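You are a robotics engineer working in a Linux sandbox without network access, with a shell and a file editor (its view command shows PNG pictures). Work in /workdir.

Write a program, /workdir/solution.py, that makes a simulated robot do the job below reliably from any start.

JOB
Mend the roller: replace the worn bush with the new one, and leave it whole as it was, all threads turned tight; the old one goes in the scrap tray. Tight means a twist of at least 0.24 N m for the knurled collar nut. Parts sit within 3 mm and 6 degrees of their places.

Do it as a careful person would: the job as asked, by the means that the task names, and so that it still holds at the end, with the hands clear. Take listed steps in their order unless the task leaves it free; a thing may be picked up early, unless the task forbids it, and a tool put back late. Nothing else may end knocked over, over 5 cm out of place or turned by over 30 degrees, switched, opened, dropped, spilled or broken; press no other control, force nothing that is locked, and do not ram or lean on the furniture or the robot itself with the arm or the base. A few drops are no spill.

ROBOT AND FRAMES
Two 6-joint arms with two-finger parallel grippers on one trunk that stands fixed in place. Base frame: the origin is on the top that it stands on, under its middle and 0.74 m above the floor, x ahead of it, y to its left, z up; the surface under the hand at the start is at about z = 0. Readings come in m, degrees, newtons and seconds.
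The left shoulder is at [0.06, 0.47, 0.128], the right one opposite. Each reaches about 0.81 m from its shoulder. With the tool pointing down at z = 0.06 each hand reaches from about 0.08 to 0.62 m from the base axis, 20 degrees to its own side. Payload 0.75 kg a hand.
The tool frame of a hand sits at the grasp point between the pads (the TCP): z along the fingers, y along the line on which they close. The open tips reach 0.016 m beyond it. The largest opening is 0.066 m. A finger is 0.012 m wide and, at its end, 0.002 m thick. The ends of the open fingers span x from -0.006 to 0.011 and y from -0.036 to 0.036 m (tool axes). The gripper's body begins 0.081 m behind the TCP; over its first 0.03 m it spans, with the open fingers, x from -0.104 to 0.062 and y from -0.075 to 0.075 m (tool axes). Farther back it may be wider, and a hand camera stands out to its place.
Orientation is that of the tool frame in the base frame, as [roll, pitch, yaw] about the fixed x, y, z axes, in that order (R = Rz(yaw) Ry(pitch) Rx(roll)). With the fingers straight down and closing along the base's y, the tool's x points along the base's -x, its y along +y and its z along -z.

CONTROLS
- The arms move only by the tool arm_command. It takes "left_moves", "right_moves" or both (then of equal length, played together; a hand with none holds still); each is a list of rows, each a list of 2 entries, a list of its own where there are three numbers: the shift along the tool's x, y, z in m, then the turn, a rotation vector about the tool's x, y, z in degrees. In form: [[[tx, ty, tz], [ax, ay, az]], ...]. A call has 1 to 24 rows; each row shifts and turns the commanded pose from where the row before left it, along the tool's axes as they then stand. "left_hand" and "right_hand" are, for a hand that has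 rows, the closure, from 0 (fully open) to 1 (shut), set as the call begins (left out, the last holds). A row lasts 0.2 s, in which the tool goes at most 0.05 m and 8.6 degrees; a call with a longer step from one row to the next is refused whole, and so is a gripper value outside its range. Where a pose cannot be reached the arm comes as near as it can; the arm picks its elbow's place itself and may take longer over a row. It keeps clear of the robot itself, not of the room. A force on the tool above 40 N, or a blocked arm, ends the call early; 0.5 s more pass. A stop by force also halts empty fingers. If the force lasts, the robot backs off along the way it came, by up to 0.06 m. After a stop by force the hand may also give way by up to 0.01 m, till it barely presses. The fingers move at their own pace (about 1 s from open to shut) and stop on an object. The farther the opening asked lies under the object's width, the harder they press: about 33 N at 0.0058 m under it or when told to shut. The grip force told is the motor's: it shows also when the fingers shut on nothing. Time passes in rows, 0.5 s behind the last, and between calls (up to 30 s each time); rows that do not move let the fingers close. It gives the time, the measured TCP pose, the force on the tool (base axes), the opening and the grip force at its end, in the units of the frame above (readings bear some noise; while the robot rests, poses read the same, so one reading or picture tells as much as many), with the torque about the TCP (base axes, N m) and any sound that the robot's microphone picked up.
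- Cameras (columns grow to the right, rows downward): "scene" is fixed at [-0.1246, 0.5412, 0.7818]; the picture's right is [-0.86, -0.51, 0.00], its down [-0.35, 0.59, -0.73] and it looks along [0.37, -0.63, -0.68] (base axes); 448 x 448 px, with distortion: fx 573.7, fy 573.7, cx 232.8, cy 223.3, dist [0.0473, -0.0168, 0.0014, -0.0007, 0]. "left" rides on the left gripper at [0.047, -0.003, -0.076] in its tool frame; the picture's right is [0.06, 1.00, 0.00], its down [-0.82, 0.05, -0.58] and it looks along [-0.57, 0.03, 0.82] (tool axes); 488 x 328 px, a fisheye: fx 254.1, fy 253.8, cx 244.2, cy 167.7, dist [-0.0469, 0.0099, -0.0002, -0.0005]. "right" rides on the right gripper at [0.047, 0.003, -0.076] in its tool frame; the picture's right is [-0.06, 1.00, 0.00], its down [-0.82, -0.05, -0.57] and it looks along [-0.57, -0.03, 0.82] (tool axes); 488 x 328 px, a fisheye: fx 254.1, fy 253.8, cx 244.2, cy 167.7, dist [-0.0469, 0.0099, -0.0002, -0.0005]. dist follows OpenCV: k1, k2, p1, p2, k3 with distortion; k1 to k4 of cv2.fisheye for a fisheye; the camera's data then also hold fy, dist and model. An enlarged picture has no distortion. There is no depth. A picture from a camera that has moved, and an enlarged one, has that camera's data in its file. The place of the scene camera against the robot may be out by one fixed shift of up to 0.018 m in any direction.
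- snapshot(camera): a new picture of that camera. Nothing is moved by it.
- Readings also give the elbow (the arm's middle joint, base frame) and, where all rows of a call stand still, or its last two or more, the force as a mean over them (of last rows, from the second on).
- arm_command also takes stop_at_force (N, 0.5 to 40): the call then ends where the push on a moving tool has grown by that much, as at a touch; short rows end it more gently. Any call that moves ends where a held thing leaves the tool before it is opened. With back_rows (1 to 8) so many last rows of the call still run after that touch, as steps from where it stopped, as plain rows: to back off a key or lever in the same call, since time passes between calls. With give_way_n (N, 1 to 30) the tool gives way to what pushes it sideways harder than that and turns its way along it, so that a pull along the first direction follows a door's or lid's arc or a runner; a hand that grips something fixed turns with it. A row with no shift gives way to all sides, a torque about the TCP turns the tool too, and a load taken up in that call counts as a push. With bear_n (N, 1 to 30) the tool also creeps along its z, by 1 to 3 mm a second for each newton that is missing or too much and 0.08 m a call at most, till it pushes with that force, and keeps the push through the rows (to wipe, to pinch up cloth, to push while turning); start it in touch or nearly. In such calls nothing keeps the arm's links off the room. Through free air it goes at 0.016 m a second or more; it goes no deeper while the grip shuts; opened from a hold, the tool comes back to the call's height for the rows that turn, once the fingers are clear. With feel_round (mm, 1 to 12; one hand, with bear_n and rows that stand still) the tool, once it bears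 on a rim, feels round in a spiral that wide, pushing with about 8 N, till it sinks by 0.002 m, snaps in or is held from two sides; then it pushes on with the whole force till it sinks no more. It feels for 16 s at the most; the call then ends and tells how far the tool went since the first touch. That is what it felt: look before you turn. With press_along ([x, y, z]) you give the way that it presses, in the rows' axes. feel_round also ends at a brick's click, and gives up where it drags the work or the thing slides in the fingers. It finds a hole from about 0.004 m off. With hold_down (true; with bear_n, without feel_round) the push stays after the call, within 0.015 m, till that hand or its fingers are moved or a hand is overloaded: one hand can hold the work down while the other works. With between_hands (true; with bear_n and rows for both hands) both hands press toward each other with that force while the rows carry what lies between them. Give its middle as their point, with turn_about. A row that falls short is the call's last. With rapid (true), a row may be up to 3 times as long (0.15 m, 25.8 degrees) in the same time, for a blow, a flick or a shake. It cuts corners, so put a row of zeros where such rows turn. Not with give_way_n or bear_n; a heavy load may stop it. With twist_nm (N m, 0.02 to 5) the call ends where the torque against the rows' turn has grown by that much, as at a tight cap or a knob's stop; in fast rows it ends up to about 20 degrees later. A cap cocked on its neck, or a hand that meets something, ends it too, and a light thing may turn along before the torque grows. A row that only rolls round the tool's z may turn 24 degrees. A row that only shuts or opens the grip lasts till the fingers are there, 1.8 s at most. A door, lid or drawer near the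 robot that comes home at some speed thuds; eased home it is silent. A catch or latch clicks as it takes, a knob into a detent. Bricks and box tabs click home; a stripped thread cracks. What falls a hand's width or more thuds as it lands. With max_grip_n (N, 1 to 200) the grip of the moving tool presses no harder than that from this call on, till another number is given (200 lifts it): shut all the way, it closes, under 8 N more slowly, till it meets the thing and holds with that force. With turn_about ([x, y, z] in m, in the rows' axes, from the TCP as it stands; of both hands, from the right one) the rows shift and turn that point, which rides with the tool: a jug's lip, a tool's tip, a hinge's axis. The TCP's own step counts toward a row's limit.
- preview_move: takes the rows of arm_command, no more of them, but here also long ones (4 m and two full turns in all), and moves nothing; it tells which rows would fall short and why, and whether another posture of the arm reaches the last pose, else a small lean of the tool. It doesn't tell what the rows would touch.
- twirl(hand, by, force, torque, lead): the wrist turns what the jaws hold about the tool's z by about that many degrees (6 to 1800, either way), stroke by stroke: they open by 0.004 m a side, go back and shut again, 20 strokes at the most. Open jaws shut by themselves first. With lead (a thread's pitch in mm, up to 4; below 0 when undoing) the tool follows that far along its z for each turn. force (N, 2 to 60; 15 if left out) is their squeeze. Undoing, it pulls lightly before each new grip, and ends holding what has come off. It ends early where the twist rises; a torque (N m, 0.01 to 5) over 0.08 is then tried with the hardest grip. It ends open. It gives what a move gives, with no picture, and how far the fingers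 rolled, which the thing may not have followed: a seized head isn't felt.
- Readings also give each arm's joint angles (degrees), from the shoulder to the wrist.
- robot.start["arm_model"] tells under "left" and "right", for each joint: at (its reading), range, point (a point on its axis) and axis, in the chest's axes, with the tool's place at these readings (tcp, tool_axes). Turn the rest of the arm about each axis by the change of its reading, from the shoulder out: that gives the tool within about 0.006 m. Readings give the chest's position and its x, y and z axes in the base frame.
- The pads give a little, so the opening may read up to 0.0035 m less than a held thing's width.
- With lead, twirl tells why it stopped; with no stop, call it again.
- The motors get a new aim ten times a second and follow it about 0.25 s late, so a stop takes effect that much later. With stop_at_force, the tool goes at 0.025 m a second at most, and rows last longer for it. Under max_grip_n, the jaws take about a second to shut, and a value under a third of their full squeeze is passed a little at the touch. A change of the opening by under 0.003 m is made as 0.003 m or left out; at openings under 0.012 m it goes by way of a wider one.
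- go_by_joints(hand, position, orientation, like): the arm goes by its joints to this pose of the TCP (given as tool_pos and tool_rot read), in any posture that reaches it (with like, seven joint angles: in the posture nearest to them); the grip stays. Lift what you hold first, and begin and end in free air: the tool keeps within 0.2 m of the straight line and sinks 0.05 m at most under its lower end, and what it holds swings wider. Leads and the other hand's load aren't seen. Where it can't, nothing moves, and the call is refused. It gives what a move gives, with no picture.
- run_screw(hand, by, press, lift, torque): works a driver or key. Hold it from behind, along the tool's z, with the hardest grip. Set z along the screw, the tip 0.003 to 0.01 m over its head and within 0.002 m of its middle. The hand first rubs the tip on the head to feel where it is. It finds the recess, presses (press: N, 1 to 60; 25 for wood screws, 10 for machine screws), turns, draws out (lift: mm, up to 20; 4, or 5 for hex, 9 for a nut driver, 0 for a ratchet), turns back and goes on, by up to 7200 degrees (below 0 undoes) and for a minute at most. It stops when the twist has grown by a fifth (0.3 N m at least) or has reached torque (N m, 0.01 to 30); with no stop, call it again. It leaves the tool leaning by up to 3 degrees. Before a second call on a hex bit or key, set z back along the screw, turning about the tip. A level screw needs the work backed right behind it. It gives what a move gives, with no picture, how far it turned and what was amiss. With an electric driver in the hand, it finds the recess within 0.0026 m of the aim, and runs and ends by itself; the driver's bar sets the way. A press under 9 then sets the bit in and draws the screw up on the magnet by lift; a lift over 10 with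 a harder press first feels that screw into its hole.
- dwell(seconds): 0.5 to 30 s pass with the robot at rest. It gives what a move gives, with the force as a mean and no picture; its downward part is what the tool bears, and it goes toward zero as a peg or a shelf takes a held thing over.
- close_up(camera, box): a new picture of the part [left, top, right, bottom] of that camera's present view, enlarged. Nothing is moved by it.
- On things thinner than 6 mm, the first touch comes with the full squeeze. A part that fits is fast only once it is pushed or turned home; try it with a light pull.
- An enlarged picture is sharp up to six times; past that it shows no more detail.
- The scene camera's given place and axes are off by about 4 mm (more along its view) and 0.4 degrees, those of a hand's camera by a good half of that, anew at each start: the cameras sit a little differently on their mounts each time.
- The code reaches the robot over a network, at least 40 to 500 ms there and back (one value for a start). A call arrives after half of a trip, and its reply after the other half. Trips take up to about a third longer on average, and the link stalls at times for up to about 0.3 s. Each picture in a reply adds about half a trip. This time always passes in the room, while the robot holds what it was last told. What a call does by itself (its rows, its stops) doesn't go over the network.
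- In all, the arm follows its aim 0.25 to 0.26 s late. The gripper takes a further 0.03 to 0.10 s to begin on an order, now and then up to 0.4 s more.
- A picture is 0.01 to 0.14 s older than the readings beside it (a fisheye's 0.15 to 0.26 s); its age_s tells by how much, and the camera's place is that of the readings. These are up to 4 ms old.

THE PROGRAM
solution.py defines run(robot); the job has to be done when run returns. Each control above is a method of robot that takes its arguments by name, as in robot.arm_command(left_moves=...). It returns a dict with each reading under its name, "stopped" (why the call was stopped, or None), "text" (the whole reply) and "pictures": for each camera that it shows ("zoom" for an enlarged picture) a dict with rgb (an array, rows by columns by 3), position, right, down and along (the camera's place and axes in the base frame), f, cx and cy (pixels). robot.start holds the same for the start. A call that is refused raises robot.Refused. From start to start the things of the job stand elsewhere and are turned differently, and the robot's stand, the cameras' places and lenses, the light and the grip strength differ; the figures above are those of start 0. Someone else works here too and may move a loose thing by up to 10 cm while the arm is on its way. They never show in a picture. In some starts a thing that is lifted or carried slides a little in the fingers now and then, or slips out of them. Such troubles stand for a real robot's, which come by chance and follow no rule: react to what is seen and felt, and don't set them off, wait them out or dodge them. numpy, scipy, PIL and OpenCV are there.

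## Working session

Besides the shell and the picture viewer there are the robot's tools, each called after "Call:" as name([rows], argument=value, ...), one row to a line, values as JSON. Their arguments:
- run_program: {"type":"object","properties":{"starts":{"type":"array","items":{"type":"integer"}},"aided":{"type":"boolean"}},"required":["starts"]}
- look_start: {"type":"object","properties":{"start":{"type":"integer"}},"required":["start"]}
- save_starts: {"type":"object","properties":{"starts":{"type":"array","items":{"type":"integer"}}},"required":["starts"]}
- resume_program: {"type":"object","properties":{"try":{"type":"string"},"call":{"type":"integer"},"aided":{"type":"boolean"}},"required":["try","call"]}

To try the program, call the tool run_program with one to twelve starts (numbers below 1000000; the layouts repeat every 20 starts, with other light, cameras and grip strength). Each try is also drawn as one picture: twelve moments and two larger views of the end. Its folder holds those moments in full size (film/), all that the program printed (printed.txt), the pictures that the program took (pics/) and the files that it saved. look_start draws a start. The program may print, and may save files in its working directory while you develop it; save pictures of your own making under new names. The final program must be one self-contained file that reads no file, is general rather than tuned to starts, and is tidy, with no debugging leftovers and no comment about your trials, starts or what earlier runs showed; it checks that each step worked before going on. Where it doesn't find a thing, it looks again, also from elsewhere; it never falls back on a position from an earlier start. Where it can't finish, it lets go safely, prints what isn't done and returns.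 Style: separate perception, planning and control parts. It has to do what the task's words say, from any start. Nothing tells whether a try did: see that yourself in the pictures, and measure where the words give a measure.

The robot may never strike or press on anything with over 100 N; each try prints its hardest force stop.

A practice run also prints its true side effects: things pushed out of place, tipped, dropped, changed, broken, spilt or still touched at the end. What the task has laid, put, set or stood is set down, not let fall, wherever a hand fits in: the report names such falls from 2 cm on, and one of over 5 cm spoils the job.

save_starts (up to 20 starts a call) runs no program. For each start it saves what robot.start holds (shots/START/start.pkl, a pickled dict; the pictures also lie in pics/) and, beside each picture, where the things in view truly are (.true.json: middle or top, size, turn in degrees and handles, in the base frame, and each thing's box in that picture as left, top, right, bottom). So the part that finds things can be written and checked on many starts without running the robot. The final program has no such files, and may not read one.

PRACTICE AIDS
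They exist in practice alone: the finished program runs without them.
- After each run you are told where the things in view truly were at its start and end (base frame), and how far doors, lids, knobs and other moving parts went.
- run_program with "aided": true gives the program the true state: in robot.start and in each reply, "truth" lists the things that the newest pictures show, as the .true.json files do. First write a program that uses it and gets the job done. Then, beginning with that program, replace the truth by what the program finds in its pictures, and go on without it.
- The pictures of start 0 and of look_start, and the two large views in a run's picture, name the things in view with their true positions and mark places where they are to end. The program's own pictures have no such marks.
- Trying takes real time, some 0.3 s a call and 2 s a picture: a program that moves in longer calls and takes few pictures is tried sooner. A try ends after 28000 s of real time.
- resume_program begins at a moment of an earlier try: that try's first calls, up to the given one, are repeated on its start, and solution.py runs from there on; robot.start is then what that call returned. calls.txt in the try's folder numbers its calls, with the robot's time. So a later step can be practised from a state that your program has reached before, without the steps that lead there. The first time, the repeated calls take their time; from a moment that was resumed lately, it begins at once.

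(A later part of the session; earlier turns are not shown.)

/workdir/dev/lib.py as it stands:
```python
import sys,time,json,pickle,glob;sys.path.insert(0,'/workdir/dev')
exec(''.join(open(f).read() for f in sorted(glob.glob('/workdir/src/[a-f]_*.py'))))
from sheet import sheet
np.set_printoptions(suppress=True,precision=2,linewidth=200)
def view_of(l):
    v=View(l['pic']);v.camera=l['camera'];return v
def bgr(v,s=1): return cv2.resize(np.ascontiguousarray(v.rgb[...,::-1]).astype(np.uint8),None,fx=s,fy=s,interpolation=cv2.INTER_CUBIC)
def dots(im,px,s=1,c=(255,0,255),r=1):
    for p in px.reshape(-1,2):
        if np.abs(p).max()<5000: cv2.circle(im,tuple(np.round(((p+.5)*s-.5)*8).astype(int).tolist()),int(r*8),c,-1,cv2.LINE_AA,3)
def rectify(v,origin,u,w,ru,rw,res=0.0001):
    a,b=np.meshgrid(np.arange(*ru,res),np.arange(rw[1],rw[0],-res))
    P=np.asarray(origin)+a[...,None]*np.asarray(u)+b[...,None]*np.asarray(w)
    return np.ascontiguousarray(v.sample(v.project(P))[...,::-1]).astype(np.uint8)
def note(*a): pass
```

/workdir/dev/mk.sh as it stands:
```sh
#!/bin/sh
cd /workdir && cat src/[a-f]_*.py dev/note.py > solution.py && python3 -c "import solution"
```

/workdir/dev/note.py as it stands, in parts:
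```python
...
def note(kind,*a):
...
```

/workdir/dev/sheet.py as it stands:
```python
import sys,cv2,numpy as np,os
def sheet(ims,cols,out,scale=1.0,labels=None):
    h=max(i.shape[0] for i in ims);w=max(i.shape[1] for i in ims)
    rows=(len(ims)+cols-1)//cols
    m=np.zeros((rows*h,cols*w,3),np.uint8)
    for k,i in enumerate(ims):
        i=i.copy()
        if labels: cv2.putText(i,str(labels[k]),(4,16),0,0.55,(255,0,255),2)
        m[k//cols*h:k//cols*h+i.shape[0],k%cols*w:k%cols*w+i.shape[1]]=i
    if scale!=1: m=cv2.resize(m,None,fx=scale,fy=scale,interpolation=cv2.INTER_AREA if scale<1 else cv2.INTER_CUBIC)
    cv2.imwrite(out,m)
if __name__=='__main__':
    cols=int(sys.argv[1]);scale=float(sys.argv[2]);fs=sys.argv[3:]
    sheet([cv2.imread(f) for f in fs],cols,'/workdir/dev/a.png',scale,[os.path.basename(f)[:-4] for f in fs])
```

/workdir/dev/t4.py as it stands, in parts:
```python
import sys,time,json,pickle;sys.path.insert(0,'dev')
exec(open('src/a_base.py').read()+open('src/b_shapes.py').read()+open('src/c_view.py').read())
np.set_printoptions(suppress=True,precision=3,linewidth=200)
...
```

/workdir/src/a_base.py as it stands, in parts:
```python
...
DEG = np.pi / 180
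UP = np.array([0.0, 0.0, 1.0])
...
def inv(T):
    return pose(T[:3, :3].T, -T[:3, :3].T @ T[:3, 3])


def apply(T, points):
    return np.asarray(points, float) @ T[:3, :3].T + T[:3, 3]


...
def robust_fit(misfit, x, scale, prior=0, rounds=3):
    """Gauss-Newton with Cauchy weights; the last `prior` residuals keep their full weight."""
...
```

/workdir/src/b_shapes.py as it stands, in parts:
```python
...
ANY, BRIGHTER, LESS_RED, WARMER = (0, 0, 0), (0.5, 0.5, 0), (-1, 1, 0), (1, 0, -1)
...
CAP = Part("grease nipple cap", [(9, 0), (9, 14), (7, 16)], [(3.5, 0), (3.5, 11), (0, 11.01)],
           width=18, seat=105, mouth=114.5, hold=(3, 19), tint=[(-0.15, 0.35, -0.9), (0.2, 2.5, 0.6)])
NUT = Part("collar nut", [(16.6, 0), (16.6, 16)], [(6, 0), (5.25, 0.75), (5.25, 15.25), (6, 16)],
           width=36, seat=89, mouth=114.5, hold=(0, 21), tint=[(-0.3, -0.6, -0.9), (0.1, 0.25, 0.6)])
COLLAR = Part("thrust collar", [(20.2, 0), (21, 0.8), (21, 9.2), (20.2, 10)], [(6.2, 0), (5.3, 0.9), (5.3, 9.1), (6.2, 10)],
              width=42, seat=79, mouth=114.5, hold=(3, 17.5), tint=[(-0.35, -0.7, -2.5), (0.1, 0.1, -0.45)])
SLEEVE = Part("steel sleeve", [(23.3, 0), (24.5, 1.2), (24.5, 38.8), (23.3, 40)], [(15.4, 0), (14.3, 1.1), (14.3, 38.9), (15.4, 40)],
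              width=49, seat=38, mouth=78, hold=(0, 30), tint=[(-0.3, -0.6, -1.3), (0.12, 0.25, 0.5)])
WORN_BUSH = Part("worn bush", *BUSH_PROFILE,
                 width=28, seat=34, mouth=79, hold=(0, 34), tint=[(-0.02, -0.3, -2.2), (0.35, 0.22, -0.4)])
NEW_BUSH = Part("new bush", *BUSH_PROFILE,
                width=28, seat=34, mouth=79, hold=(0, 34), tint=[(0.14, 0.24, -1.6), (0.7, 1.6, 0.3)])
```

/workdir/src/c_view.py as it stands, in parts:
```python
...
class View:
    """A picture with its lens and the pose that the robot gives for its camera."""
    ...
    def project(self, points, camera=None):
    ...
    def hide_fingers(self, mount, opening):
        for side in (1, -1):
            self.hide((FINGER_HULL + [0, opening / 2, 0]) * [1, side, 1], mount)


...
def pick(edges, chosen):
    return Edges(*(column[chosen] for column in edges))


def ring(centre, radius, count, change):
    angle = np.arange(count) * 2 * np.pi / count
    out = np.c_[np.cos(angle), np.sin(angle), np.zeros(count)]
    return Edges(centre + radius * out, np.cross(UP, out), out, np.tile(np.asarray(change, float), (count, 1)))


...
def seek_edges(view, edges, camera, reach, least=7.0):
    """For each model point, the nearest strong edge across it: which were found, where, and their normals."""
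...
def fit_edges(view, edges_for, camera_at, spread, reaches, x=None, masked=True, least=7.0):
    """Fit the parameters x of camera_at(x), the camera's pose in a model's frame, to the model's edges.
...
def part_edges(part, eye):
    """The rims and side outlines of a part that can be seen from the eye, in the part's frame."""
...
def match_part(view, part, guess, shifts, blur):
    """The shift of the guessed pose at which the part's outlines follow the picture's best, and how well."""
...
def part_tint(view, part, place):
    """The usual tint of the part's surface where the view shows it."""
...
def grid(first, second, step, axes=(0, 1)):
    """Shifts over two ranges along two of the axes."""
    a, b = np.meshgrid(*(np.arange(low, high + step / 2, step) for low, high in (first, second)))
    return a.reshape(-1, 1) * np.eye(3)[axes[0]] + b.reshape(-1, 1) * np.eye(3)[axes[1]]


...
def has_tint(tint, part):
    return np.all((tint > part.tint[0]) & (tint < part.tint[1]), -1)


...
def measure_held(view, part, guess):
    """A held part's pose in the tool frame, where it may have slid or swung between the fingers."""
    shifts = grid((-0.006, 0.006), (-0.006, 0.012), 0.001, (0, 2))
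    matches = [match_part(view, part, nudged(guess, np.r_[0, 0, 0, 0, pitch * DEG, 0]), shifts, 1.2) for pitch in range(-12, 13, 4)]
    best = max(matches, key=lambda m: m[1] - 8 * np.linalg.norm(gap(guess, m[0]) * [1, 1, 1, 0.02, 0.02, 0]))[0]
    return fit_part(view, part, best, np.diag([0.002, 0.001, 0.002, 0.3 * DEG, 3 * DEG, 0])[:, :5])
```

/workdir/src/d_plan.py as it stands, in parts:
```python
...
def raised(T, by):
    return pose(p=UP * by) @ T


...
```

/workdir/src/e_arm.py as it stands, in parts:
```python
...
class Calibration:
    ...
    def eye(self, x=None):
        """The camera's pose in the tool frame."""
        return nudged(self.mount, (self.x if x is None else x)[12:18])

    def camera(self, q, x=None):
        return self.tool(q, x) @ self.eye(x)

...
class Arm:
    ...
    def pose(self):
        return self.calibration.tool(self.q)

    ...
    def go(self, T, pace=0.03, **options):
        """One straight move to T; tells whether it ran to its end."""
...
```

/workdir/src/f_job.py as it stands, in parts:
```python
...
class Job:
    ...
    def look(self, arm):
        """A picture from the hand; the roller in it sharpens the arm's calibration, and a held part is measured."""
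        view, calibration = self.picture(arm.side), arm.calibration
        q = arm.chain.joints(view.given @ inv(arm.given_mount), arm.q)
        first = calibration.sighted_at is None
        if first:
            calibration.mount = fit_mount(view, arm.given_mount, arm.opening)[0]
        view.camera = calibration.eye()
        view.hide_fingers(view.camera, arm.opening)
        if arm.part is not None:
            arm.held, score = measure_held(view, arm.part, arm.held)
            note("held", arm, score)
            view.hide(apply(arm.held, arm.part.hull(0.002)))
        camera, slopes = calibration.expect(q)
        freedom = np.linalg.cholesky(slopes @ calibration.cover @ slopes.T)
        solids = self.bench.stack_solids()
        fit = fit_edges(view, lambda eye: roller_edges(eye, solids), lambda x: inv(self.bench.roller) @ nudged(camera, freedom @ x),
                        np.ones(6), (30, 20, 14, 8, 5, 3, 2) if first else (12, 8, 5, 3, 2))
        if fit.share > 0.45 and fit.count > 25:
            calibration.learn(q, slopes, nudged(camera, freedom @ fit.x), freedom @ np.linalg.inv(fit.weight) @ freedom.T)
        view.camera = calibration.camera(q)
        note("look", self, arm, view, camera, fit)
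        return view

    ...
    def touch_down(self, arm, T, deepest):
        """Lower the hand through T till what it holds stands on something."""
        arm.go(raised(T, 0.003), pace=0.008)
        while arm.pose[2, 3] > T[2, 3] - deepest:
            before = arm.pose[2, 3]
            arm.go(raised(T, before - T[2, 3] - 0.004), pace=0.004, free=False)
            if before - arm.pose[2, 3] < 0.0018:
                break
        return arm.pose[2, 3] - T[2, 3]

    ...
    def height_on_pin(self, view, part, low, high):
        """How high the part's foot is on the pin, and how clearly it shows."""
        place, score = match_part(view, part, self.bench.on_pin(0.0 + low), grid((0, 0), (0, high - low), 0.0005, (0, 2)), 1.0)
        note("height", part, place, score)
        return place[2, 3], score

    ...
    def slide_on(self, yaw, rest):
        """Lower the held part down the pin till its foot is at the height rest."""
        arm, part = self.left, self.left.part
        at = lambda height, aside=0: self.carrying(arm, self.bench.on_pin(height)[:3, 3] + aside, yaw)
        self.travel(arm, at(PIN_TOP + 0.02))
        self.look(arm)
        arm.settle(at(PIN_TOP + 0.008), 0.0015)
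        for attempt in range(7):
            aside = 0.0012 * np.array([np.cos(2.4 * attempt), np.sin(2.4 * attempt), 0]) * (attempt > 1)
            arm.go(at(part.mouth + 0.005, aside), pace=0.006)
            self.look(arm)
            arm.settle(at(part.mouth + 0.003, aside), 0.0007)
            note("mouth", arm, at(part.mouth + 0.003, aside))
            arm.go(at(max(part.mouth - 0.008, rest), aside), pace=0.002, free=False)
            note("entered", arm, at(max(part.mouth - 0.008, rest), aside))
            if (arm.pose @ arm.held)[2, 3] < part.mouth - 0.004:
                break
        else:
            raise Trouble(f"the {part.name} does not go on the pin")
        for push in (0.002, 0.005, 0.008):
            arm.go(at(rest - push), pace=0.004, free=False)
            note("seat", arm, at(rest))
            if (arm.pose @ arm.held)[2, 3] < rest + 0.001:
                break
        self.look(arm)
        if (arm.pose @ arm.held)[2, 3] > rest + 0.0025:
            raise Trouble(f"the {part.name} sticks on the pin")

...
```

```bash
cd /workdir && grep -n "heard" runs/016_start0/notes.txt | cut -c1-150; cat > dev/t20.py <<'EOF'
from lib import *
LOG,SC=pickle.load(open(sys.argv[1],'rb'))
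ims=[]
for i in map(int,sys.argv[2:]):
    l=LOG[i];v=View(l['pic']);v.camera=l['eye']
    part=[p for p in (CAP,NUT,COLLAR,SLEEVE,WORN_BUSH,NEW_BUSH) if p.name==l['part']][0]
    e=part_edges(part,(inv(l['held'])@v.camera)[:3,3]);px=v.project(apply(l['held'],e.points))
    c=px.mean(0).astype(int);s=4
    im=bgr(v,s);a=im.copy();dots(im,px,s)
    box=np.s_[max(c[1]-60,0)*s:(c[1]+60)*s,(c[0]-70)*s:(c[0]+70)*s]
    ims.append(np.hstack([a[box],im[box]]))
cv2.imwrite('dev/a.png',np.vstack(ims))
EOF
cd dev && python3 -c "
import sys;sys.argv=['x','../runs/016_start0/log.pkl','61','65']
import os;os.chdir('..');sys.path.insert(0,'dev');sys.argv[1]='runs/016_start0/log.pkl';exec(open('dev/t20.py').read())"
```

```text
11:  ! 26 arm_command ['heard: pop']
340:  ! 487 arm_command ['heard: snap', 'stops so far: 1, the hardest at 40 N']
```

View /workdir/dev/a.png

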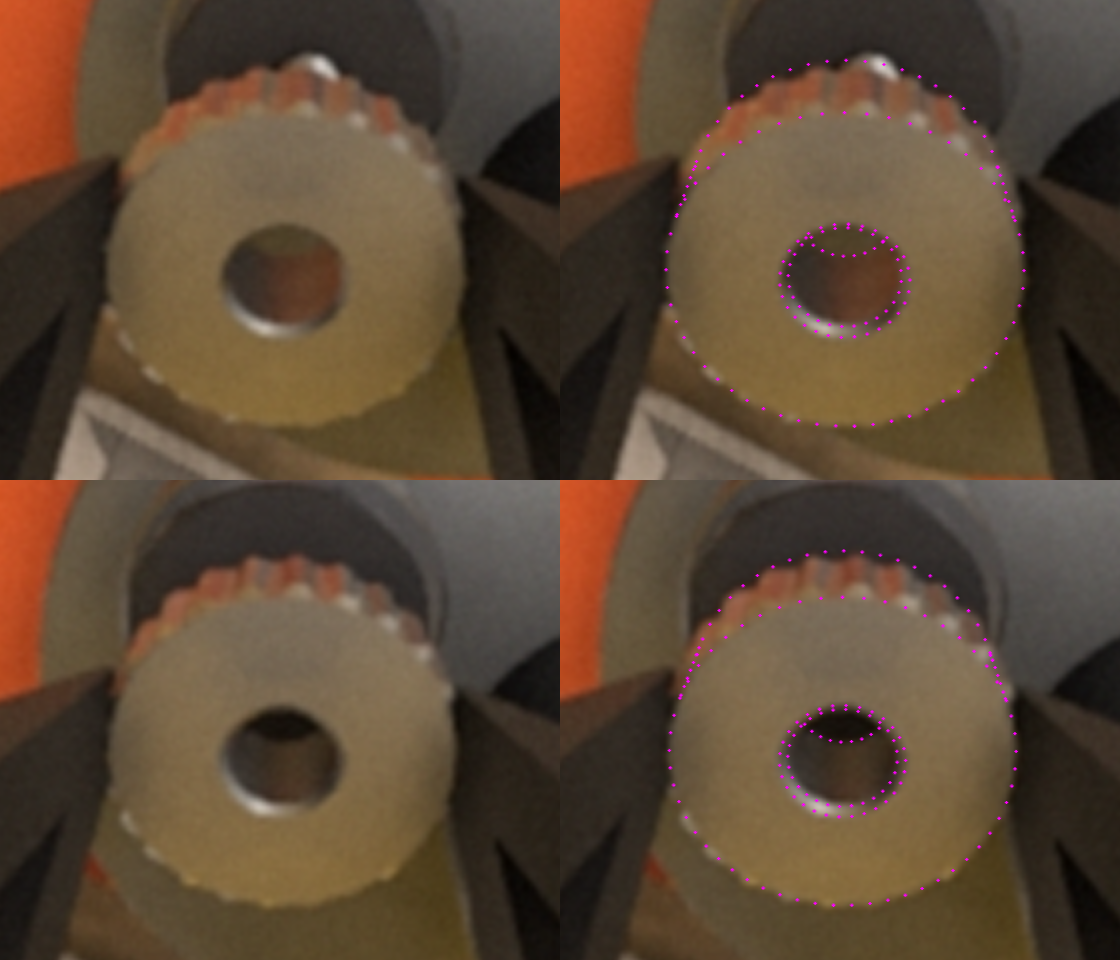

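```bash
cd /workdir && cat > dev/t21.py <<'EOF'
from lib import *
LOG,SC=pickle.load(open('runs/016_start0/log.pkl','rb'))
out=[]
for i,l in enumerate(LOG):
    t=[x for x in l['truth'] or [] if x['name']=='knurled collar nut']
    if not t or l['part']: continue
    c=np.array(t[0]['centre']);v=view_of(l)
    onpin=abs(c[0]-.29)<.002 and abs(c[1]-.15)<.002
    if onpin: P=l['roller'][:3,3]+[0,0,c[2]-.008]
    elif 'collar nut' in l['places']: P=l['places']['collar nut'][:3,3]*[1,1,0]
    else: continue
    if np.linalg.norm(P-v.camera[:3,3])>0.14: continue
    def circ(r,z):
        e=ring([0,0,z],r,80,ANY)
        f=fit_edges(v,lambda eye:pick(e,np.sum(e.outward*(eye-e.points),1)<0.0*r) if r>.01 else e,lambda x:inv(pose(p=P+[x[0],x[1],0]))@v.camera,[.001,.001],(3,2,1.5),least=3)
        cam=inv(pose(p=P+[*f.x,0]))@v.camera
        found,px,n=seek_edges(v,e,cam,2,3)
        pts=e.points[found];o=e.outward[found]
        g=lambda y:np.sum((v.project(pts+o*y[2]+[y[0],y[1],0],cam)-px)*n,1)
        y,_=robust_fit(g,np.zeros(3),0.3)
        return (r+y[2])*1000,found.mean()
    print(i,onpin,round(c[2]*1000,1),np.array(circ(.017,.016)),np.array(circ(.0061,.016)))
    out.append(rectify(v,P+[0,0,.016],[1,0,0],[0,1,0],(-.022,.022),(-.022,.022),.0001))
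for o in out:
    for r in (170,180): cv2.circle(o,(220,220),r,(255,0,255),1)
cv2.imwrite('dev/a.png',np.hstack(out[1:12:4]))
EOF
PYTHONPATH=dev python3 dev/t21.py; python3 -c "
import json
for x in json.load(open('/workdir/shots/0/pics/000_scene.true.json')) if 0 else []: print(x)"; ls shots/0 shots/0/pics | head
```

```text
shots/0:
pics
start.pkl

shots/0/pics:
000_left.json
000_left.png
000_left.true.json
000_right.json
000_right.pngTraceback (most recent call last):
  File "/workdir/dev/t21.py", line 1, in <module>
    from lib import *
  File "/workdir/dev/lib.py", line 2, in <module>
    exec(''.join(open(f).read() for f in sorted(glob.glob('/workdir/src/[a-f]_*.py'))))
    ~~~~^^^^^^^^^^^^^^^^^^^^^^^^^^^^^^^^^^^^^^^^^^^^^^^^^^^^^^^^^^^^^^^^^^^^^^^^^^^^^^^
  File "<string>", line 9, in <module>
ModuleNotFoundError: No module named 'cv2'
```

```bash
cd /workdir && echo $PYTHONPATH; sed -i '1s/^/import sys;sys.path.insert(0,"\/workdir\/dev")\n/' dev/t21.py dev/t20.py; python3 dev/t21.py
```

```text
4 True 97.0 [17.33  0.5 ] [5.87 0.54]
9 True 97.0 [17.11  0.75] [5.99 0.8 ]
10 True 98.0 [17.12  0.8 ] [6.01 0.85]
11 True 99.0 [17.11  0.79] [6.01 0.9 ]
12 True 100.0 [17.1   0.76] [6.   0.95]
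13 True 101.0 [17.12  0.82] [6.   0.86]
14 True 102.0 [17.11  0.79] [5.97 0.88]
15 True 103.0 [17.1   0.79] [5.99 0.8 ]
16 True 104.0 [17.09  0.75] [5.96 0.79]
17 True 105.0 [17.1   0.82] [5.94 0.69]
18 True 106.0 [17.1   0.79] [5.95 0.78]
67 True 105.0 [17.25  0.62] [6.03 0.61]
68 True 104.0 [17.19  0.71] [6.06 0.62]
69 True 103.0 [17.19  0.68] [6.01 0.57]
70 True 102.0 [17.16  0.6 ] [6.   0.65]
71 True 101.0 [17.18  0.7 ] [6.03 0.81]
72 True 100.0 [17.15  0.78] [6.   0.78]
73 True 99.0 [17.17  0.64] [6.08 0.64]
74 True 98.0 [17.18  0.62] [6.04 0.62]
75 True 97.0 [17.21  0.65] [6.   0.59]
```

```bash
cd /workdir && cat > dev/t22.py <<'EOF'
import sys;sys.path.insert(0,"/workdir/dev")
from lib import *
for run in ('016_start0','015_start0','014_start0'):
  LOG,SC=pickle.load(open(f'runs/{run}/log.pkl','rb'))
  for i,l in enumerate(LOG):
    if l['part']!='collar nut': continue
    v=View(l['pic']);v.camera=l['eye'];v.hide_fingers(v.camera,l['opening'])
    t=[x for x in l['truth'] or [] if x['name']=='knurled collar nut']
    s=f"{run} {i} true z {(l['tool'][2,3]-t[0]['centre'][2]+.008)*1000:.1f} " if t else ''
    for rb in (16.0,16.5,17.15):
        NUT.outer=np.array([(rb,0),(17.15,16)])/1000
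        g=pose(np.diag([-1.,1,-1]),[0,0,.021])
        h,sc=measure_held(v,NUT,g);s+=f" | {h[:3,3]*1000} {h[0,2]/DEG:.1f} {sc:.2f}"
    print(s)
EOF
python3 dev/t22.py
```

```text
016_start0 19 true z 21.4  | [ 0.79 -0.23 18.37] -0.1 0.65 | [-0.96 -0.09 20.68] 0.5 0.64 | [-0.95 -0.1  20.68] 0.3 0.65
016_start0 20 true z 20.8  | [-1.38 -0.16 21.51] 0.2 0.46 | [-1.64 -0.1  21.76] 0.6 0.46 | [-2.04 -0.02 22.27] 1.0 0.45
016_start0 61 true z 22.4  | [ 1.32  0.01 19.88] 1.2 0.65 | [ 1.1   0.04 20.18] 1.4 0.64 | [-0.14  0.03 22.  ] 1.2 0.61
016_start0 62 true z 22.4  | [ 1.18  0.01 20.77] -2.0 0.67 | [ 1.1   0.03 20.87] -2.0 0.67 | [ 0.05  0.06 22.07] -0.3 0.66
016_start0 63 true z 22.6  | [ 3.31 -0.   19.5 ] -2.5 0.67 | [ 3.62 -0.05 19.12] -2.9 0.66 | [ 1.95 -0.04 20.96] -0.4 0.63
016_start0 64 true z 26.8  | [ 2.29  0.03 24.35] 1.4 0.66 | [ 1.56  0.04 25.5 ] 1.0 0.63 | [ 1.25  0.09 25.9 ] 1.1 0.64
016_start0 65 true z 26.7  | [ 1.68 -0.03 25.47] 0.1 0.68 | [ 1.45  0.02 25.8 ] 0.3 0.69 | [ 1.38 -0.01 25.9 ] 0.4 0.69
016_start0 66 true z 26.5  | [ 3.15  0.02 23.91] -2.2 0.66 | [ 3.25  0.15 23.88] -2.3 0.65 | [ 1.2   0.07 26.13] 1.1 0.66
015_start0 19 true z 20.7  | [ 0.71 -0.03 18.99] 1.2 0.66 | [ 0.03 -0.03 20.07] 0.4 0.65 | [ 0.22 -0.02 19.83] 0.3 0.66
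015_start0 20 true z 20.7  | [ 0.11  0.05 19.79] 2.7 0.49 | [ 0.58  0.08 18.88] 2.3 0.49 | [-0.27 -0.01 20.49] 1.3 0.44
014_start0 19 true z 23.1  | [-1.17 -0.17 21.11] 1.3 0.69 | [-1.36 -0.13 21.21] 1.5 0.69 | [-1.42 -0.16 21.32] 1.3 0.68
014_start0 20 true z 22.7  | [-0.2  -0.15 19.21] 1.9 0.48 | [-1.1  -0.08 20.63] 2.4 0.47 | [-0.75 -0.09 20.2 ] 2.1 0.46
```

```bash
cd /workdir && python3 - <<'EOF'
def sub(f,a,b,n=1):
    s=open(f).read(); assert s.count(a)>=1,(f,a); open(f,'w').write(s.replace(a,b,n))
F='src/f_job.py'
sub('src/b_shapes.py','[(16.6, 0), (16.6, 16)]','[(17.15, 0), (17.15, 16)]')
sub(F,'''        arm.go(raised(T, 0.003), pace=0.008)
''','''        arm.go(raised(T, 0.005), pace=0.006, free=False)
''')
sub(F,'before - T[2, 3] - 0.004), pace=0.004','before - T[2, 3] - 0.004), pace=0.002')
sub(F,'''        for push in (0.002, 0.005, 0.008):
            arm.go(at(rest - push), pace=0.004, free=False)
            note("seat", arm, at(rest))
            if (arm.pose @ arm.held)[2, 3] < rest + 0.001:
                break
        self.look(arm)
        if (arm.pose @ arm.held)[2, 3] > rest + 0.0025:
''','''        self.touch_down(arm, at(rest), 0.005)
        note("seat", arm, at(rest))
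        if self.height_on_pin(self.look(arm), part, rest - 0.003, part.mouth)[0] > rest + 0.003:
''')
sub(F,'''        view.camera = calibration.eye()
        view.hide_fingers(view.camera, arm.opening)
''','''        view.camera = calibration.eye()
        view.hide_fingers(view.camera, arm.opening)
        clear = view.clear.copy()
''')
sub(F,'''        view.camera = calibration.camera(q)
''','''        view.camera, view.clear = calibration.camera(q), clear
''')
EOF
dev/mk.sh
```

```text
(no output)
```

Call:
run_program(starts=[1,2,3,4,5,6], aided=true)

```text
start 1: the program ran to its end; ended at 546 s after 251 calls; force stops 0; side effects: none; picture: runs/017_start1/film.png
truly, at the start (base frame, m): new bush middle [0.175, -0.054, 0.022], turned 128.0 degrees; steel sleeve middle [0.09, 0.15, 0.058], turned -90.0 degrees; thrust collar middle [0.09, 0.15, 0.084], turned -90.0 degrees; knurled collar nut middle [0.09, 0.15, 0.097], turned -90.0 degrees; grease nipple cap middle [0.09, 0.15, 0.113], turned -90.0 degrees; scrap tray top [0.11, -0.2, 0.004], turned -93.0 degrees; roller leaflet middle [0.366, 0.134, 0.133], turned -92.0 degrees
truly, at the end (base frame, m): new bush middle [0.2, 0.007, 0.022], turned 121.0 degrees; steel sleeve middle [-0.141, 0.252, 0.02], turned -45.0 degrees; thrust collar middle [-0.101, 0.132, 0.005], turned -90.0 degrees; knurled collar nut middle [-0.067, 0.3, 0.008], turned 137.0 degrees; grease nipple cap middle [-0.061, 0.211, 0.008], turned -90.0 degrees; worn bush middle [0.095, -0.202, 0.026], turned -90.0 degrees; scrap tray top [0.11, -0.2, 0.004], turned -93.0 degrees; roller leaflet middle [0.366, 0.134, 0.133], turned -92.0 degrees; scrap tray middle [0.11, -0.2, 0.018], turned -93.0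 degrees
the new bush is not in sight
the new bush is not in sight
the new bush is not in sight
the new bush is not in sight
the new bush is not in sight
cpu 30 pics 49

start 2: the program ran to its end; ended at 347 s after 190 calls; force stops 0; side effects: br worn is still touched; picture: runs/017_start2/film.png
truly, at the start (base frame, m): new bush middle [0.143, 0.058, 0.022], turned -60.0 degrees; steel sleeve middle [0.09, 0.15, 0.058], turned -90.0 degrees; thrust collar middle [0.09, 0.15, 0.084], turned -90.0 degrees; knurled collar nut middle [0.09, 0.15, 0.097], turned -90.0 degrees; grease nipple cap middle [0.09, 0.15, 0.113], turned -90.0 degrees; scrap tray top [0.11, -0.2, 0.004], turned -93.0 degrees; roller leaflet middle [0.351, 0.188, 0.133], turned -90.0 degrees
truly, at the end (base frame, m): new bush middle [0.143, 0.058, 0.022], turned -60.0 degrees; steel sleeve middle [-0.152, 0.207, 0.02], turned -46.0 degrees; thrust collar middle [-0.092, 0.115, 0.005], turned -90.0 degrees; knurled collar nut middle [-0.094, 0.285, 0.008], turned 133.0 degrees; grease nipple cap middle [-0.065, 0.207, 0.008], turned -90.0 degrees; worn bush middle [0.138, -0.045, 0.185], turned -91.0 degrees; scrap tray top [0.11, -0.2, 0.004], turned -93.0 degrees; scrap tray middle [0.11, -0.2, 0.018], turned -93.0 degrees; roller leaflet middle [0.351, 0.188, 0.133], turned -90.0 degrees
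FAILED Refused('row 5 steps farther than a row can; nothing moved')
cpu 16 pics 35

start 3: the program ran to its end; ended at 386 s after 176 calls; force stops 0; side effects: br worn is still touched; picture: runs/017_start3/film.png
truly, at the start (base frame, m): new bush middle [0.321, -0.043, 0.022], turned 41.0 degrees; steel sleeve middle [0.24, 0.1, 0.058], turned -90.0 degrees; thrust collar middle [0.24, 0.1, 0.084], turned -90.0 degrees; knurled collar nut middle [0.24, 0.1, 0.097], turned -90.0 degrees; grease nipple cap middle [0.24, 0.1, 0.113], turned -90.0 degrees; scrap tray top [0.222, -0.172, 0.004], turned 178.0 degrees; scrap tray middle [0.222, -0.172, 0.018], turned 178.0 degrees; roller leaflet middle [0.508, 0.067, 0.133], turned -91.0 degrees
truly, at the end (base frame, m): new bush middle [0.321, -0.043, 0.022], turned 41.0 degrees; steel sleeve middle [0.204, 0.332, 0.02], turned -45.0 degrees; thrust collar middle [0.005, 0.193, 0.005], turned -91.0 degrees; knurled collar nut middle [0.087, 0.253, 0.008], turned -109.0 degrees; grease nipple cap middle [0.085, 0.164, 0.008], turned -90.0 degrees; worn bush middle [0.228, -0.013, 0.182], turned -90.0 degrees; scrap tray top [0.222, -0.172, 0.004], turned 178.0 degrees; scrap tray middle [0.222, -0.172, 0.018], turned 178.0 degrees; roller leaflet middle [0.508, 0.067, 0.133], turned -91.0 degrees
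FAILED Refused('row 3 steps farther than a row can; nothing moved')
cpu 17 pics 34

start 4: the program ran to its end; ended at 436 s after 238 calls; force stops 0; side effects: none; picture: runs/017_start4/film.png
truly, at the start (base frame, m): new bush middle [0.207, 0.016, 0.022], turned -170.0 degrees; steel sleeve middle [0.19, 0.15, 0.058], turned -90.0 degrees; thrust collar middle [0.19, 0.15, 0.084], turned -90.0 degrees; knurled collar nut middle [0.19, 0.15, 0.097], turned -90.0 degrees; grease nipple cap middle [0.19, 0.15, 0.113], turned -90.0 degrees; scrap tray top [0.21, -0.2, 0.004], turned -93.0 degrees; roller leaflet middle [0.423, 0.083, 0.133], turned -100.0 degrees; scrap tray middle [0.21, -0.2, 0.018], turned -93.0 degrees
truly, at the end (base frame, m): new bush middle [0.119, -0.03, 0.022], turned -169.0 degrees; steel sleeve middle [-0.089, 0.212, 0.02], turned -46.0 degrees; thrust collar middle [-0.03, 0.152, 0.005], turned -75.0 degrees; knurled collar nut middle [-0.019, 0.272, 0.008], turned 130.0 degrees; grease nipple cap middle [0.039, 0.209, 0.008], turned -91.0 degrees; worn bush middle [0.213, -0.201, 0.026], turned -90.0 degrees; scrap tray top [0.21, -0.2, 0.004], turned -93.0 degrees; scrap tray middle [0.21, -0.2, 0.018], turned -93.0 degrees
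the new bush is not in sight
the new bush is not in sight
the new bush is not in sight
the new bush is not in sight
the new bush is not in sight
cpu 28 pics 48

start 5: the program ran to its end; ended at 1084 s after 516 calls; force stops 0; side effects: none; picture: runs/017_start5/film.png
truly, at the start (base frame, m): new bush middle [0.141, 0.07, 0.022], turned 142.0 degrees; steel sleeve middle [0.29, 0.15, 0.058], turned -90.0 degrees; thrust collar middle [0.29, 0.15, 0.084], turned -90.0 degrees; knurled collar nut middle [0.29, 0.15, 0.097], turned -90.0 degrees; grease nipple cap middle [0.29, 0.15, 0.113], turned -90.0 degrees; scrap tray top [0.31, -0.2, 0.004], turned -93.0 degrees; scrap tray middle [0.31, -0.2, 0.018], turned -93.0 degrees; roller leaflet middle [0.526, 0.053, 0.133], turned -90.0 degrees
truly, at the end (base frame, m): steel sleeve middle [0.29, 0.15, 0.058], turned -96.0 degrees; thrust collar middle [0.29, 0.15, 0.084], turned -90.0 degrees; knurled collar nut middle [0.29, 0.15, 0.097], turned 120.0 degrees; grease nipple cap middle [0.29, 0.15, 0.113], turned -91.0 degrees; worn bush middle [0.315, -0.193, 0.026], turned -90.0 degrees; scrap tray top [0.31, -0.2, 0.004], turned -93.0 degrees; scrap tray middle [0.31, -0.2, 0.018], turned -93.0 degrees
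the new bush sticks on the pin
the steel sleeve sticks on the pin
cpu 43 pics 85

start 6: the program ran to its end; ended at 931 s after 498 calls; force stops 0; side effects: none; picture: runs/017_start6/film.png
truly, at the start (base frame, m): new bush middle [0.253, -0.179, 0.022], turned -76.0 degrees; steel sleeve middle [0.29, 0.05, 0.058], turned -90.0 degrees; thrust collar middle [0.29, 0.05, 0.084], turned -90.0 degrees; knurled collar nut middle [0.29, 0.05, 0.097], turned -90.0 degrees; grease nipple cap middle [0.29, 0.05, 0.113], turned -90.0 degrees; scrap tray top [0.31, -0.3, 0.004], turned -93.0 degrees; scrap tray middle [0.31, -0.3, 0.018], turned -93.0 degrees; roller leaflet middle [0.513, 0.032, 0.133], turned -101.0 degrees
truly, at the end (base frame, m): steel sleeve middle [0.29, 0.049, 0.058], turned -91.0 degrees; thrust collar middle [0.29, 0.049, 0.084], turned -91.0 degrees; knurled collar nut middle [0.29, 0.05, 0.097], turned 128.0 degrees; grease nipple cap middle [0.29, 0.05, 0.113], turned -90.0 degrees; worn bush middle [0.314, -0.298, 0.026], turned -91.0 degrees; scrap tray top [0.31, -0.3, 0.004], turned -93.0 degrees; scrap tray middle [0.31, -0.3, 0.018], turned -93.0 degrees
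the new bush is not at its seat
the steel sleeve is not at its seat
cpu 42 pics 81
```

```bash
cd /workdir && for s in 5 6; do grep -v "^  look\|^  held" runs/017_start$s/notes.txt | sed -n '/^put_on new/,/^screw_on/p' | cut -c1-110; done; for s in 1 4; do grep -v "^  held" runs/017_start$s/notes.txt | sed -n '/^pick_up.*new bush/,$p' | head -8 | cut -c1-110; done; for s in 2 3; do grep -v "^  held\|^  File\|^    " runs/017_start$s/notes.txt | tail -9| cut -c1-110; done
```

```text
put_on new bush call 230
  mouth [ 0.3 -0.7  1.2] [-0.  -0.1  0.1] [ 1.2 -2.3 -1.3]
  entered [ 0.8 -0.3  1.2] [-0.   0.2 -0. ] [ 0.8 -1.8 -0.9]
  seat [ 0.3 -0.2  6.2] [0.  0.2 0.1] [-0.8  2.  -0.7]
  height new bush [295.2 150.5  40.5] 0.53
TROUBLE the new bush sticks on the pin
recover call 248
put_on new bush call 250
  mouth [ 0.5 -0.1  0.1] [-0.1  0.   0.2] [-0.5  1.  -1.3]
  entered [ 0.3 -0.2 -0.8] [ 0.1 -0.  -0.3] [ 0.5  0.6 -1.7]
  seat [ 0.  -0.1  0.3] [-0.2 -0.2  0. ] [-1.3  1.4  8.3]
  height new bush [295.2 150.5  34.5] 0.56
  height new bush [295.2 150.5  35.5] 0.7
pick_up left steel sleeve call 273
  spot steel sleeve [150.  289.8   0.1] 0.8
put_on steel sleeve call 281
  mouth [ 0.  -0.2 -0.4] [-0.1  0.   0. ] [-0.6  1.1 -4.3]
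  entered [ 2.2 -1.9  7. ] [-0.7 -0.6  0. ] [0.3 0.4 7.7]
  mouth [-0.6 -0.9  0.2] [-0.3  0.1  0.1] [ 1.7 -3.2 -3.7]
  entered [0.2 0.  7.7] [-0.5 -0.4 -0.2] [-0.9  1.8 11.1]
  mouth [-0.2 -0.2  0.5] [-0.1  0.  -0.1] [ 0.1  0.2 -3.9]
  entered [ 1.1 -1.2  1. ] [-0.3 -0.3 -0.3] [ 0.4 -0.9 -4.2]
  seat [ 1. -1.  6.] [-0.4 -0.3 -0.1] [-2.6  2.1 -5.5]
  height steel sleeve [295.2 150.5  45. ] 0.49
TROUBLE the steel sleeve sticks on the pin
recover call 313
put_on steel sleeve call 315
  mouth [ 0.2 -0.3 -0. ] [-0.   0.  -0.4] [-0.2 -0.6 -5.1]
  entered [-0.2 -0.5  1.5] [-0.1  0.   0.1] [ 0.   0.  -3.6]
  seat [ 0.3 -0.4 -0.3] [-0.3 -0.1  0.1] [ 0.  -0.2  1.1]
  height steel sleeve [295.2 150.5  38.5] 0.67
  height steel sleeve [295.2 150.5  39. ] 0.67
pick_up left thrust collar call 333
  spot thrust collar [ 70.1 258.2   0. ] 0.91
put_on thrust collar call 342
  mouth [0.1 0.3 0.2] [-0.2 -0.2 -0.1] [ 0.7 -1.8 -1.4]
  entered [-0.2  0.8  1.3] [0.2 0.  0.3] [-0.4  0.4 -0.5]
  seat [-0.2  0.  -0.3] [-0.1  0.1 -0.2] [ 0.  -0.1  8.6]
  height thrust collar [295.2 150.5  78.5] 0.5
  height thrust collar [295.2 150.5  78.5] 0.65
pick_up left collar nut call 361
  spot collar nut [ 90.6 139.8  -0.7] 0.7
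screw_on call 369
put_on new bush call 262
  mouth [-0.6 -0.6  0.6] [-0.1 -0.  -0.1] [-1.   2.5 -2.5]
  entered [ 0.3 -0.1  0.5] [-0.1 -0.   0. ] [-0.5  0.1 -0.2]
  seat [ 0.3 -0.4  0.4] [-0.1 -0.1 -0.1] [0.5 1.1 3.1]
  height new bush [293.9  45.4  35. ] 0.54
  height new bush [293.9  45.4  36. ] 0.61
pick_up left steel sleeve call 284
  spot steel sleeve [140.  -51.8   0. ] 0.69
put_on steel sleeve call 294
  mouth [ 0.2 -0.3 -0.3] [-0.1 -0.1  0. ] [ 0.8 -2.1 -3.8]
  entered [ 0.3 -0.3  0.4] [-0.1 -0.1 -0.1] [ 1.4 -1.8 -3.1]
  seat [ 0.6 -0.8 -0.4] [-0.3 -0.   0. ] [0.5 0.  6. ]
  height steel sleeve [293.9  45.4  39. ] 0.48
  height steel sleeve [293.9  45.4  40.5] 0.63
pick_up left thrust collar call 318
  spot thrust collar [ 49.6 140.6  -0.1] 0.86
put_on thrust collar call 325
  mouth [-0.3  0.4 -1.1] [-0.2  0.1  0.1] [-0.4 -1.2 -2.2]
  entered [ 0.1 -1.3  1.3] [-0.2 -0.1 -0.2] [ 0.6 -2.3  0.6]
  seat [ 0.4 -0.4 -0.2] [-0.2 -0.1 -0.4] [-0.7  2.   0.7]
  height thrust collar [293.9  45.4  80.5] 0.51
  height thrust collar [293.9  45.4  79.5] 0.62
pick_up left collar nut call 348
  spot collar nut [140.7 237.9  -0.8] 0.69
screw_on call 357
pick_up left new bush call 224
  look 44 left t 496.8 fix [ 0.7 -0.4 -0.3] 0.92 35 at [  87.7 -204.    73.1] 0
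  spot new bush [187.2 -39.   -0. ] 0.04
  search new bush [202.6   8.4  -0.1] 0.17
TROUBLE the new bush is not in sight
recover call 227
pick_up left new bush call 230
  look 45 left t 506.2 fix [ 0.1 -0.1 -0. ] 0.98 42 at [  84.8 -204.4   90.2] 0
pick_up left new bush call 210
  look 43 left t 395.7 fix [0. 0. 0.] 0.86 18 at [  17.2 -133.3   86.7] 0
  spot new bush [221.1  23.3  -0. ] 0.02
  search new bush None 0.0
TROUBLE the new bush is not in sight
recover call 214
pick_up left new bush call 217
  look 44 left t 403.4 fix [0. 0. 0.] 0.95 20 at [  17.6 -133.7   90. ] 0
  spot steel sleeve [-139.4  220.1    0.1] 0.78
take_off worn bush call 170
  look 32 left t 314.4 fix [0.3 0.1 0.4] 0.89 134 at [  1.5   1.7 148.1] 0
  look 33 left t 327.8 fix [ 0.2 -0.1 -0.1] 0.91 50 at [ 1.3 -0.5 67.5] 0
  look 34 left t 340.9 fix [-0.1  0.3 -0.1] 0.95 105 at [  1.9   0.8 160.7] 0
set_down left [150. -30.   0.] call 187
Traceback (most recent call last):
Refused: row 5 steps farther than a row can; nothing moved

  spot steel sleeve [209.9 332.1  -0.5] 0.78
take_off worn bush call 161
  look 31 left t 361.3 fix [ 0.2 -0.3  0.2] 0.88 143 at [  0.2  -1.6 149.4] 0
  look 32 left t 367.4 fix [ 0.3 -0.2  0. ] 0.95 58 at [ 0.5 -0.9 67.2] 0
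  look 33 left t 378.8 fix [0.2 0.1 0.3] 0.94 107 at [ -0.7   2.  159.9] 0
set_down left [240. -30.   0.] call 173
Traceback (most recent call last):
Refused: row 3 steps farther than a row can; nothing moved
```

```bash
cd /workdir && cat > dev/moves.py <<'EOF'
import sys;sys.path.insert(0,"/workdir/dev")
from lib import *
for run in sys.argv[1:]:
    LOG,SC=pickle.load(open(f'{run}/log.pkl','rb'));last={}
    lines=[l for l in open(f'{run}/notes.txt') if l.startswith('  look')]
    for i,l in enumerate(LOG):
        for t in l['truth'] or []:
            if t['name'] in('new bush','scrap tray','roller leaflet') and 'centre' in t:
                c=np.array(t['centre'][:2]);k=t['name']
                if k in last and np.linalg.norm(c-last[k][1])>0.02 and c is not None and t['centre'][2]<0.03:
                    j=last[k][0];print(run,k,last[k][1],c,'between looks',j,i,[ (LOG[m]['side'][0],LOG[m]['part'],np.round(LOG[m]['tool'][:3,3],2).tolist()) for m in range(j,i+1)][-4:])
                last[k]=(i,c)
EOF
python3 dev/moves.py runs/017_start1 runs/017_start4; python3 - <<'EOF'
import pickle
LOG,SC=pickle.load(open('/workdir/runs/017_start4/log.pkl','rb'))
print(LOG[5]['truth'][:2])
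EOF
```

```text
runs/017_start1 new bush [ 0.17 -0.05] [0.2  0.01] between looks 43 44 [('r', 'worn bush', [0.1, -0.2, 0.17]), ('l', None, [0.18, -0.05, 0.07])]
runs/017_start4 new bush [0.21 0.02] [ 0.12 -0.03] between looks 42 43 [('r', 'worn bush', [0.22, -0.21, 0.17]), ('l', None, [0.21, 0.02, 0.09])]
[{'name': 'new bush', 'centre': [0.207, 0.016, 0.022], 'size': [0.04, 0.04, 0.044], 'yaw': -170.0, 'tilt': 0, 'foot_top_z': [0.0, 0.044]}, {'name': 'steel sleeve', 'centre': [0.19, 0.15, 0.058], 'size': [0.049, 0.048, 0.04], 'yaw': -90.0, 'tilt': 0, 'foot_top_z': [0.038, 0.078]}]
```

```bash
cd /workdir && cat > solution.py <<'EOF'
def run(robot):
    print([k for k in robot.start if 'left' not in k and 'right' not in k])
    def roll(d,n):
        out=[]
        for _ in range(n):
            r=robot.arm_command(left_moves=[[[0,0,0],[0,0,d/2]]]*2+[[[0,0,0],[0,0,0]]])
            out.append((r['left_joint angles'][6],r['left_torque'][2])+tuple(l for l in r['text'].split('\n') if 'heard' in l))
        print(d,*out)
    roll(-2,14)
    roll(2,14)
    roll(4,16)
    roll(-4,14)
EOF
sed -n '450,458p' runs/016_start0/calls.txt | tr '\n' ';'
```

```text
450 796.6 s arm_command;451 798.5 s arm_command;452 799.6 s arm_command;453 800.9 s arm_command;454 802.1 s arm_command;455 803.3 s arm_command;456 804.5 s arm_command;457 805.5 s arm_command;458 807.7 s arm_command;
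```

Call:
resume_program(try="016_start0", call=456)

```text
start 0: the program ran to its end; ended at 875 s after 58 calls; force stops 1, the hardest at 40 N; side effects: br nut is still touched; picture: runs/018_start0/film.png
truly, at the start (base frame, m): new bush middle [0.161, 0.047, 0.022], turned -64.0 degrees; steel sleeve middle [0.29, 0.15, 0.058], turned -90.0 degrees; thrust collar middle [0.29, 0.15, 0.084], turned -90.0 degrees; knurled collar nut middle [0.29, 0.15, 0.097], turned -90.0 degrees; grease nipple cap middle [0.29, 0.15, 0.113], turned -90.0 degrees; scrap tray top [0.31, -0.2, 0.004], turned -93.0 degrees; scrap tray middle [0.31, -0.2, 0.018], turned -93.0 degrees; roller leaflet middle [0.515, 0.05, 0.133], turned -90.0 degrees
truly, at the end (base frame, m): new bush middle [0.29, 0.15, 0.056], turned -65.0 degrees; steel sleeve middle [0.29, 0.151, 0.058], turned -91.0 degrees; thrust collar middle [0.29, 0.15, 0.084], turned -91.0 degrees; knurled collar nut middle [0.29, 0.15, 0.097], turned 130.0 degrees; grease nipple cap middle [0.134, 0.209, 0.008], turned -90.0 degrees; worn bush middle [0.315, -0.204, 0.026], turned -57.0 degrees; scrap tray top [0.31, -0.2, 0.004], turned -93.0 degrees; roller leaflet middle [0.515, 0.05, 0.133], turned -90.0 degrees; scrap tray middle [0.31, -0.2, 0.018], turned -93.0 degrees
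['stopped', 'text', 'time', 'chest position', 'chest axes', 'stops so far', 'pictures', 'arm_model']
-2 (53.9, 0.04) (55.0, -0.28) (56.6, -0.33) (58.9, -0.29) (60.8, -0.27) (63.2, -0.22) (65.3, -0.19) (67.5, -0.16) (69.3, -0.14) (71.6, -0.11) (73.6, -0.11) (75.7, -0.08) (77.8, -0.04) (79.8, -0.05)
2 (78.5, 0.01) (76.4, 0.06) (74.4, 0.03) (72.6, 0.08) (70.8, 0.11) (68.8, 0.15) (67.0, 0.16) (64.9, 0.16) (63.2, 0.22) (61.2, 0.22) (59.4, 0.29) (57.7, 0.37) (55.9, 0.42) (54.3, 0.47)
4 (50.6, 0.56) (46.6, 0.6) (42.7, 0.63) (38.5, 0.51) (33.6, 0.34) (30.1, 0.39) (26.8, 0.54) (23.0, 0.71) (18.6, 0.63) (14.8, 0.66) (9.9, 0.42) (6.0, 0.49) (2.6, 0.55) (-1.1, 0.63) (-5.5, 0.63) (-9.1, 0.7)
-4 (-8.8, -0.14) (-5.2, -0.28) (-1.3, -0.25) (2.2, -0.4) (6.7, -0.31) (10.6, -0.44) (13.5, -0.61) (18.0, -0.48) (23.0, -0.26) (27.6, -0.15) (31.6, -0.09) (35.9, -0.08) (40.0, 0.0) (44.0, 0.02)
```

```bash
cd /workdir && for s in 5 6; do grep "^  roll" runs/017_start$s/notes.txt | awk '{printf "%s:%s ", $2,$5}'; echo; grep -A3 "^  seat" runs/017_start$s/notes.txt | grep -v "look\|held" | tail -9 | cut -c1-120; done; cat > dev/t23.py <<'EOF'
import sys;sys.path.insert(0,"/workdir/dev")
from lib import *
P={p.name:p for p in (CAP,NUT,COLLAR,SLEEVE,WORN_BUSH,NEW_BUSH)}
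ORD=[NEW_BUSH,SLEEVE,COLLAR,NUT,CAP];res={}
for run in ('016_start0','017_start5','017_start6','017_start1','017_start3'):
  LOG,SC=pickle.load(open(f'runs/{run}/log.pkl','rb'))
  for i,l in enumerate(LOG):
    rel=(inv(l['roller'])@l['tool'])[:3,3]
    if l['part'] or np.hypot(*rel[:2])>.07 or rel[2]<.14 or rel[2]>.23: continue
    v=view_of(l);v.hide_fingers(inv(l['tool'])@l['camera'],0) if 0 else None
    c=v.camera;v.camera=l['eye'];v.hide_fingers(v.camera,l['opening']);v.camera=c
    n=len(l['stack'])
    for kind,part in (('top',P[l['stack'][-1]] if n else None),('absent',ORD[n] if n<5 else None)):
        if part is None: continue
        g=l['roller']@pose(p=UP*(part.seat-.003))
        pl,sc=match_part(v,part,g,grid((0,0),(0,.118-part.seat),.0005,(0,2)),1.0)
        res.setdefault((part.name,kind),[]).append(f"{sc:.2f}/{(pl[2,3]-part.seat)*1000:.1f}/{'T' if has_tint(part_tint(v,part,pl),part) else 'f'}")
for k in sorted(res): print(k,*res[k])
EOF
python3 dev/t23.py
```

```text
-119.4:0.05] -239.3:0.03] -119.1:0.03] -239.3:0.09] -119.3:0.07] -239.3:0.04] -119.3:0.1] -239.5:0.06] -119.5:0.06] -239.4:0.06] -119.8:0.01] -239.8:0.04] -119.8:0.06] -239.7:0.03] -119.9:0.06] -239.8:0.08] -119.6:-0.03] -239.5:0.06] -12.9:-0.23] -12.5:0.19] -14.3:0.26] -16.2:0.32] -18.0:0.38] 
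--
  seat [-0.2  0.  -0.3] [-0.1  0.1 -0.2] [ 0.  -0.1  8.6]
  height thrust collar [295.2 150.5  78.5] 0.5
--
  seat [-0.1  0.   0.2] [-0.2  0.  -0.1] [-1.4  1.2 10.9]
  height collar nut [295.2 150.5  98.5] 0.71
--
  seat [ 0.1 -0.1  0.6] [-0.3 -0.3 -0. ] [-0.2 -0.2 10.8]
  height grease nipple cap [295.2 150.5 105.5] 0.59
-119.4:0.06] -239.2:0.01] -119.8:0.05] -239.6:0.04] -119.4:0.04] -239.5:0.03] -119.4:0.01] -239.5:0.01] -119.3:0.06] -239.3:0.02] -119.9:0.04] -239.5:0.06] -119.5:0.06] -239.5:0.03] -120.0:0.04] -239.5:0.05] -119.8:0.04] -239.3:0.07] -13.3:-0.23] -13.5:0.17] -15.2:0.25] -17.1:0.25] -18.9:0.25] -21.7:0.05] -23.8:0.12] -25.2:0.22] -26.8:0.26] -28.7:0.3] -30.5:0.32] 
--
  seat [ 0.4 -0.4 -0.2] [-0.2 -0.1 -0.4] [-0.7  2.   0.7]
  height thrust collar [293.9  45.4  80.5] 0.51
--
  seat [ 0.4  0.3 -0.1] [-0.2 -0.  -0. ] [-1.1  2.4  3.3]
  height collar nut [293.9  45.4  98.5] 0.61
--
  seat [ 0.1 -0.3  1.7] [-0.2 -0.1 -0. ] [ 1.9 -1.   8.4]
  height grease nipple cap [293.9  45.4 107. ] 0.57
('collar nut', 'absent') 0.17/1.0/f 0.20/15.5/f 0.17/1.0/f 0.17/1.5/f 0.16/-1.0/f 0.16/16.5/f 0.20/-3.0/f 0.18/16.0/f
('collar nut', 'top') 0.67/0.0/T 0.64/0.5/T 0.65/0.5/T 0.68/1.0/T 0.69/1.5/T 0.66/1.0/T 0.67/0.5/T 0.66/1.5/T
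('grease nipple cap', 'absent') 0.26/4.5/f 0.16/2.5/f 0.23/2.5/f 0.12/2.5/f 0.23/3.0/f 0.15/2.0/f 0.09/4.0/f 0.24/3.5/f
('grease nipple cap', 'top') 0.83/1.5/T 0.82/1.0/T 0.80/1.0/T 0.88/0.5/T 0.87/0.5/T 0.86/1.0/T 0.83/2.0/T 0.81/1.0/T 0.80/1.0/T 0.84/2.0/T 0.81/1.5/T 0.80/-2.0/T 0.81/-0.5/T
('new bush', 'absent') 0.11/13.0/f 0.21/0.0/f
('new bush', 'top') 0.60/1.0/T 0.70/1.5/T 0.61/2.0/T
('steel sleeve', 'absent') 0.21/-3.0/T 0.24/-0.5/T 0.21/20.0/T 0.23/15.5/T 0.23/-3.0/T 0.26/1.5/T 0.21/-2.5/T 0.20/22.5/T
('steel sleeve', 'top') 0.58/2.0/T 0.59/0.0/T 0.70/1.0/T 0.67/1.0/T 0.61/2.0/T 0.63/2.5/T 0.62/1.5/T 0.66/1.5/T
('thrust collar', 'absent') 0.27/-2.0/T 0.26/-3.0/T 0.24/-3.0/T 0.26/-3.0/T 0.25/-2.5/T 0.27/-1.5/T 0.25/-2.5/T 0.24/-3.0/T
('thrust collar', 'top') 0.62/0.0/T 0.65/1.0/T 0.69/0.0/T 0.65/-0.5/T 0.59/0.0/T 0.62/0.5/T 0.62/0.5/T 0.61/-0.5/T
('worn bush', 'top') 0.55/1.0/T 0.59/1.0/T 0.53/2.0/T 0.57/2.5/T 0.50/1.5/T
```

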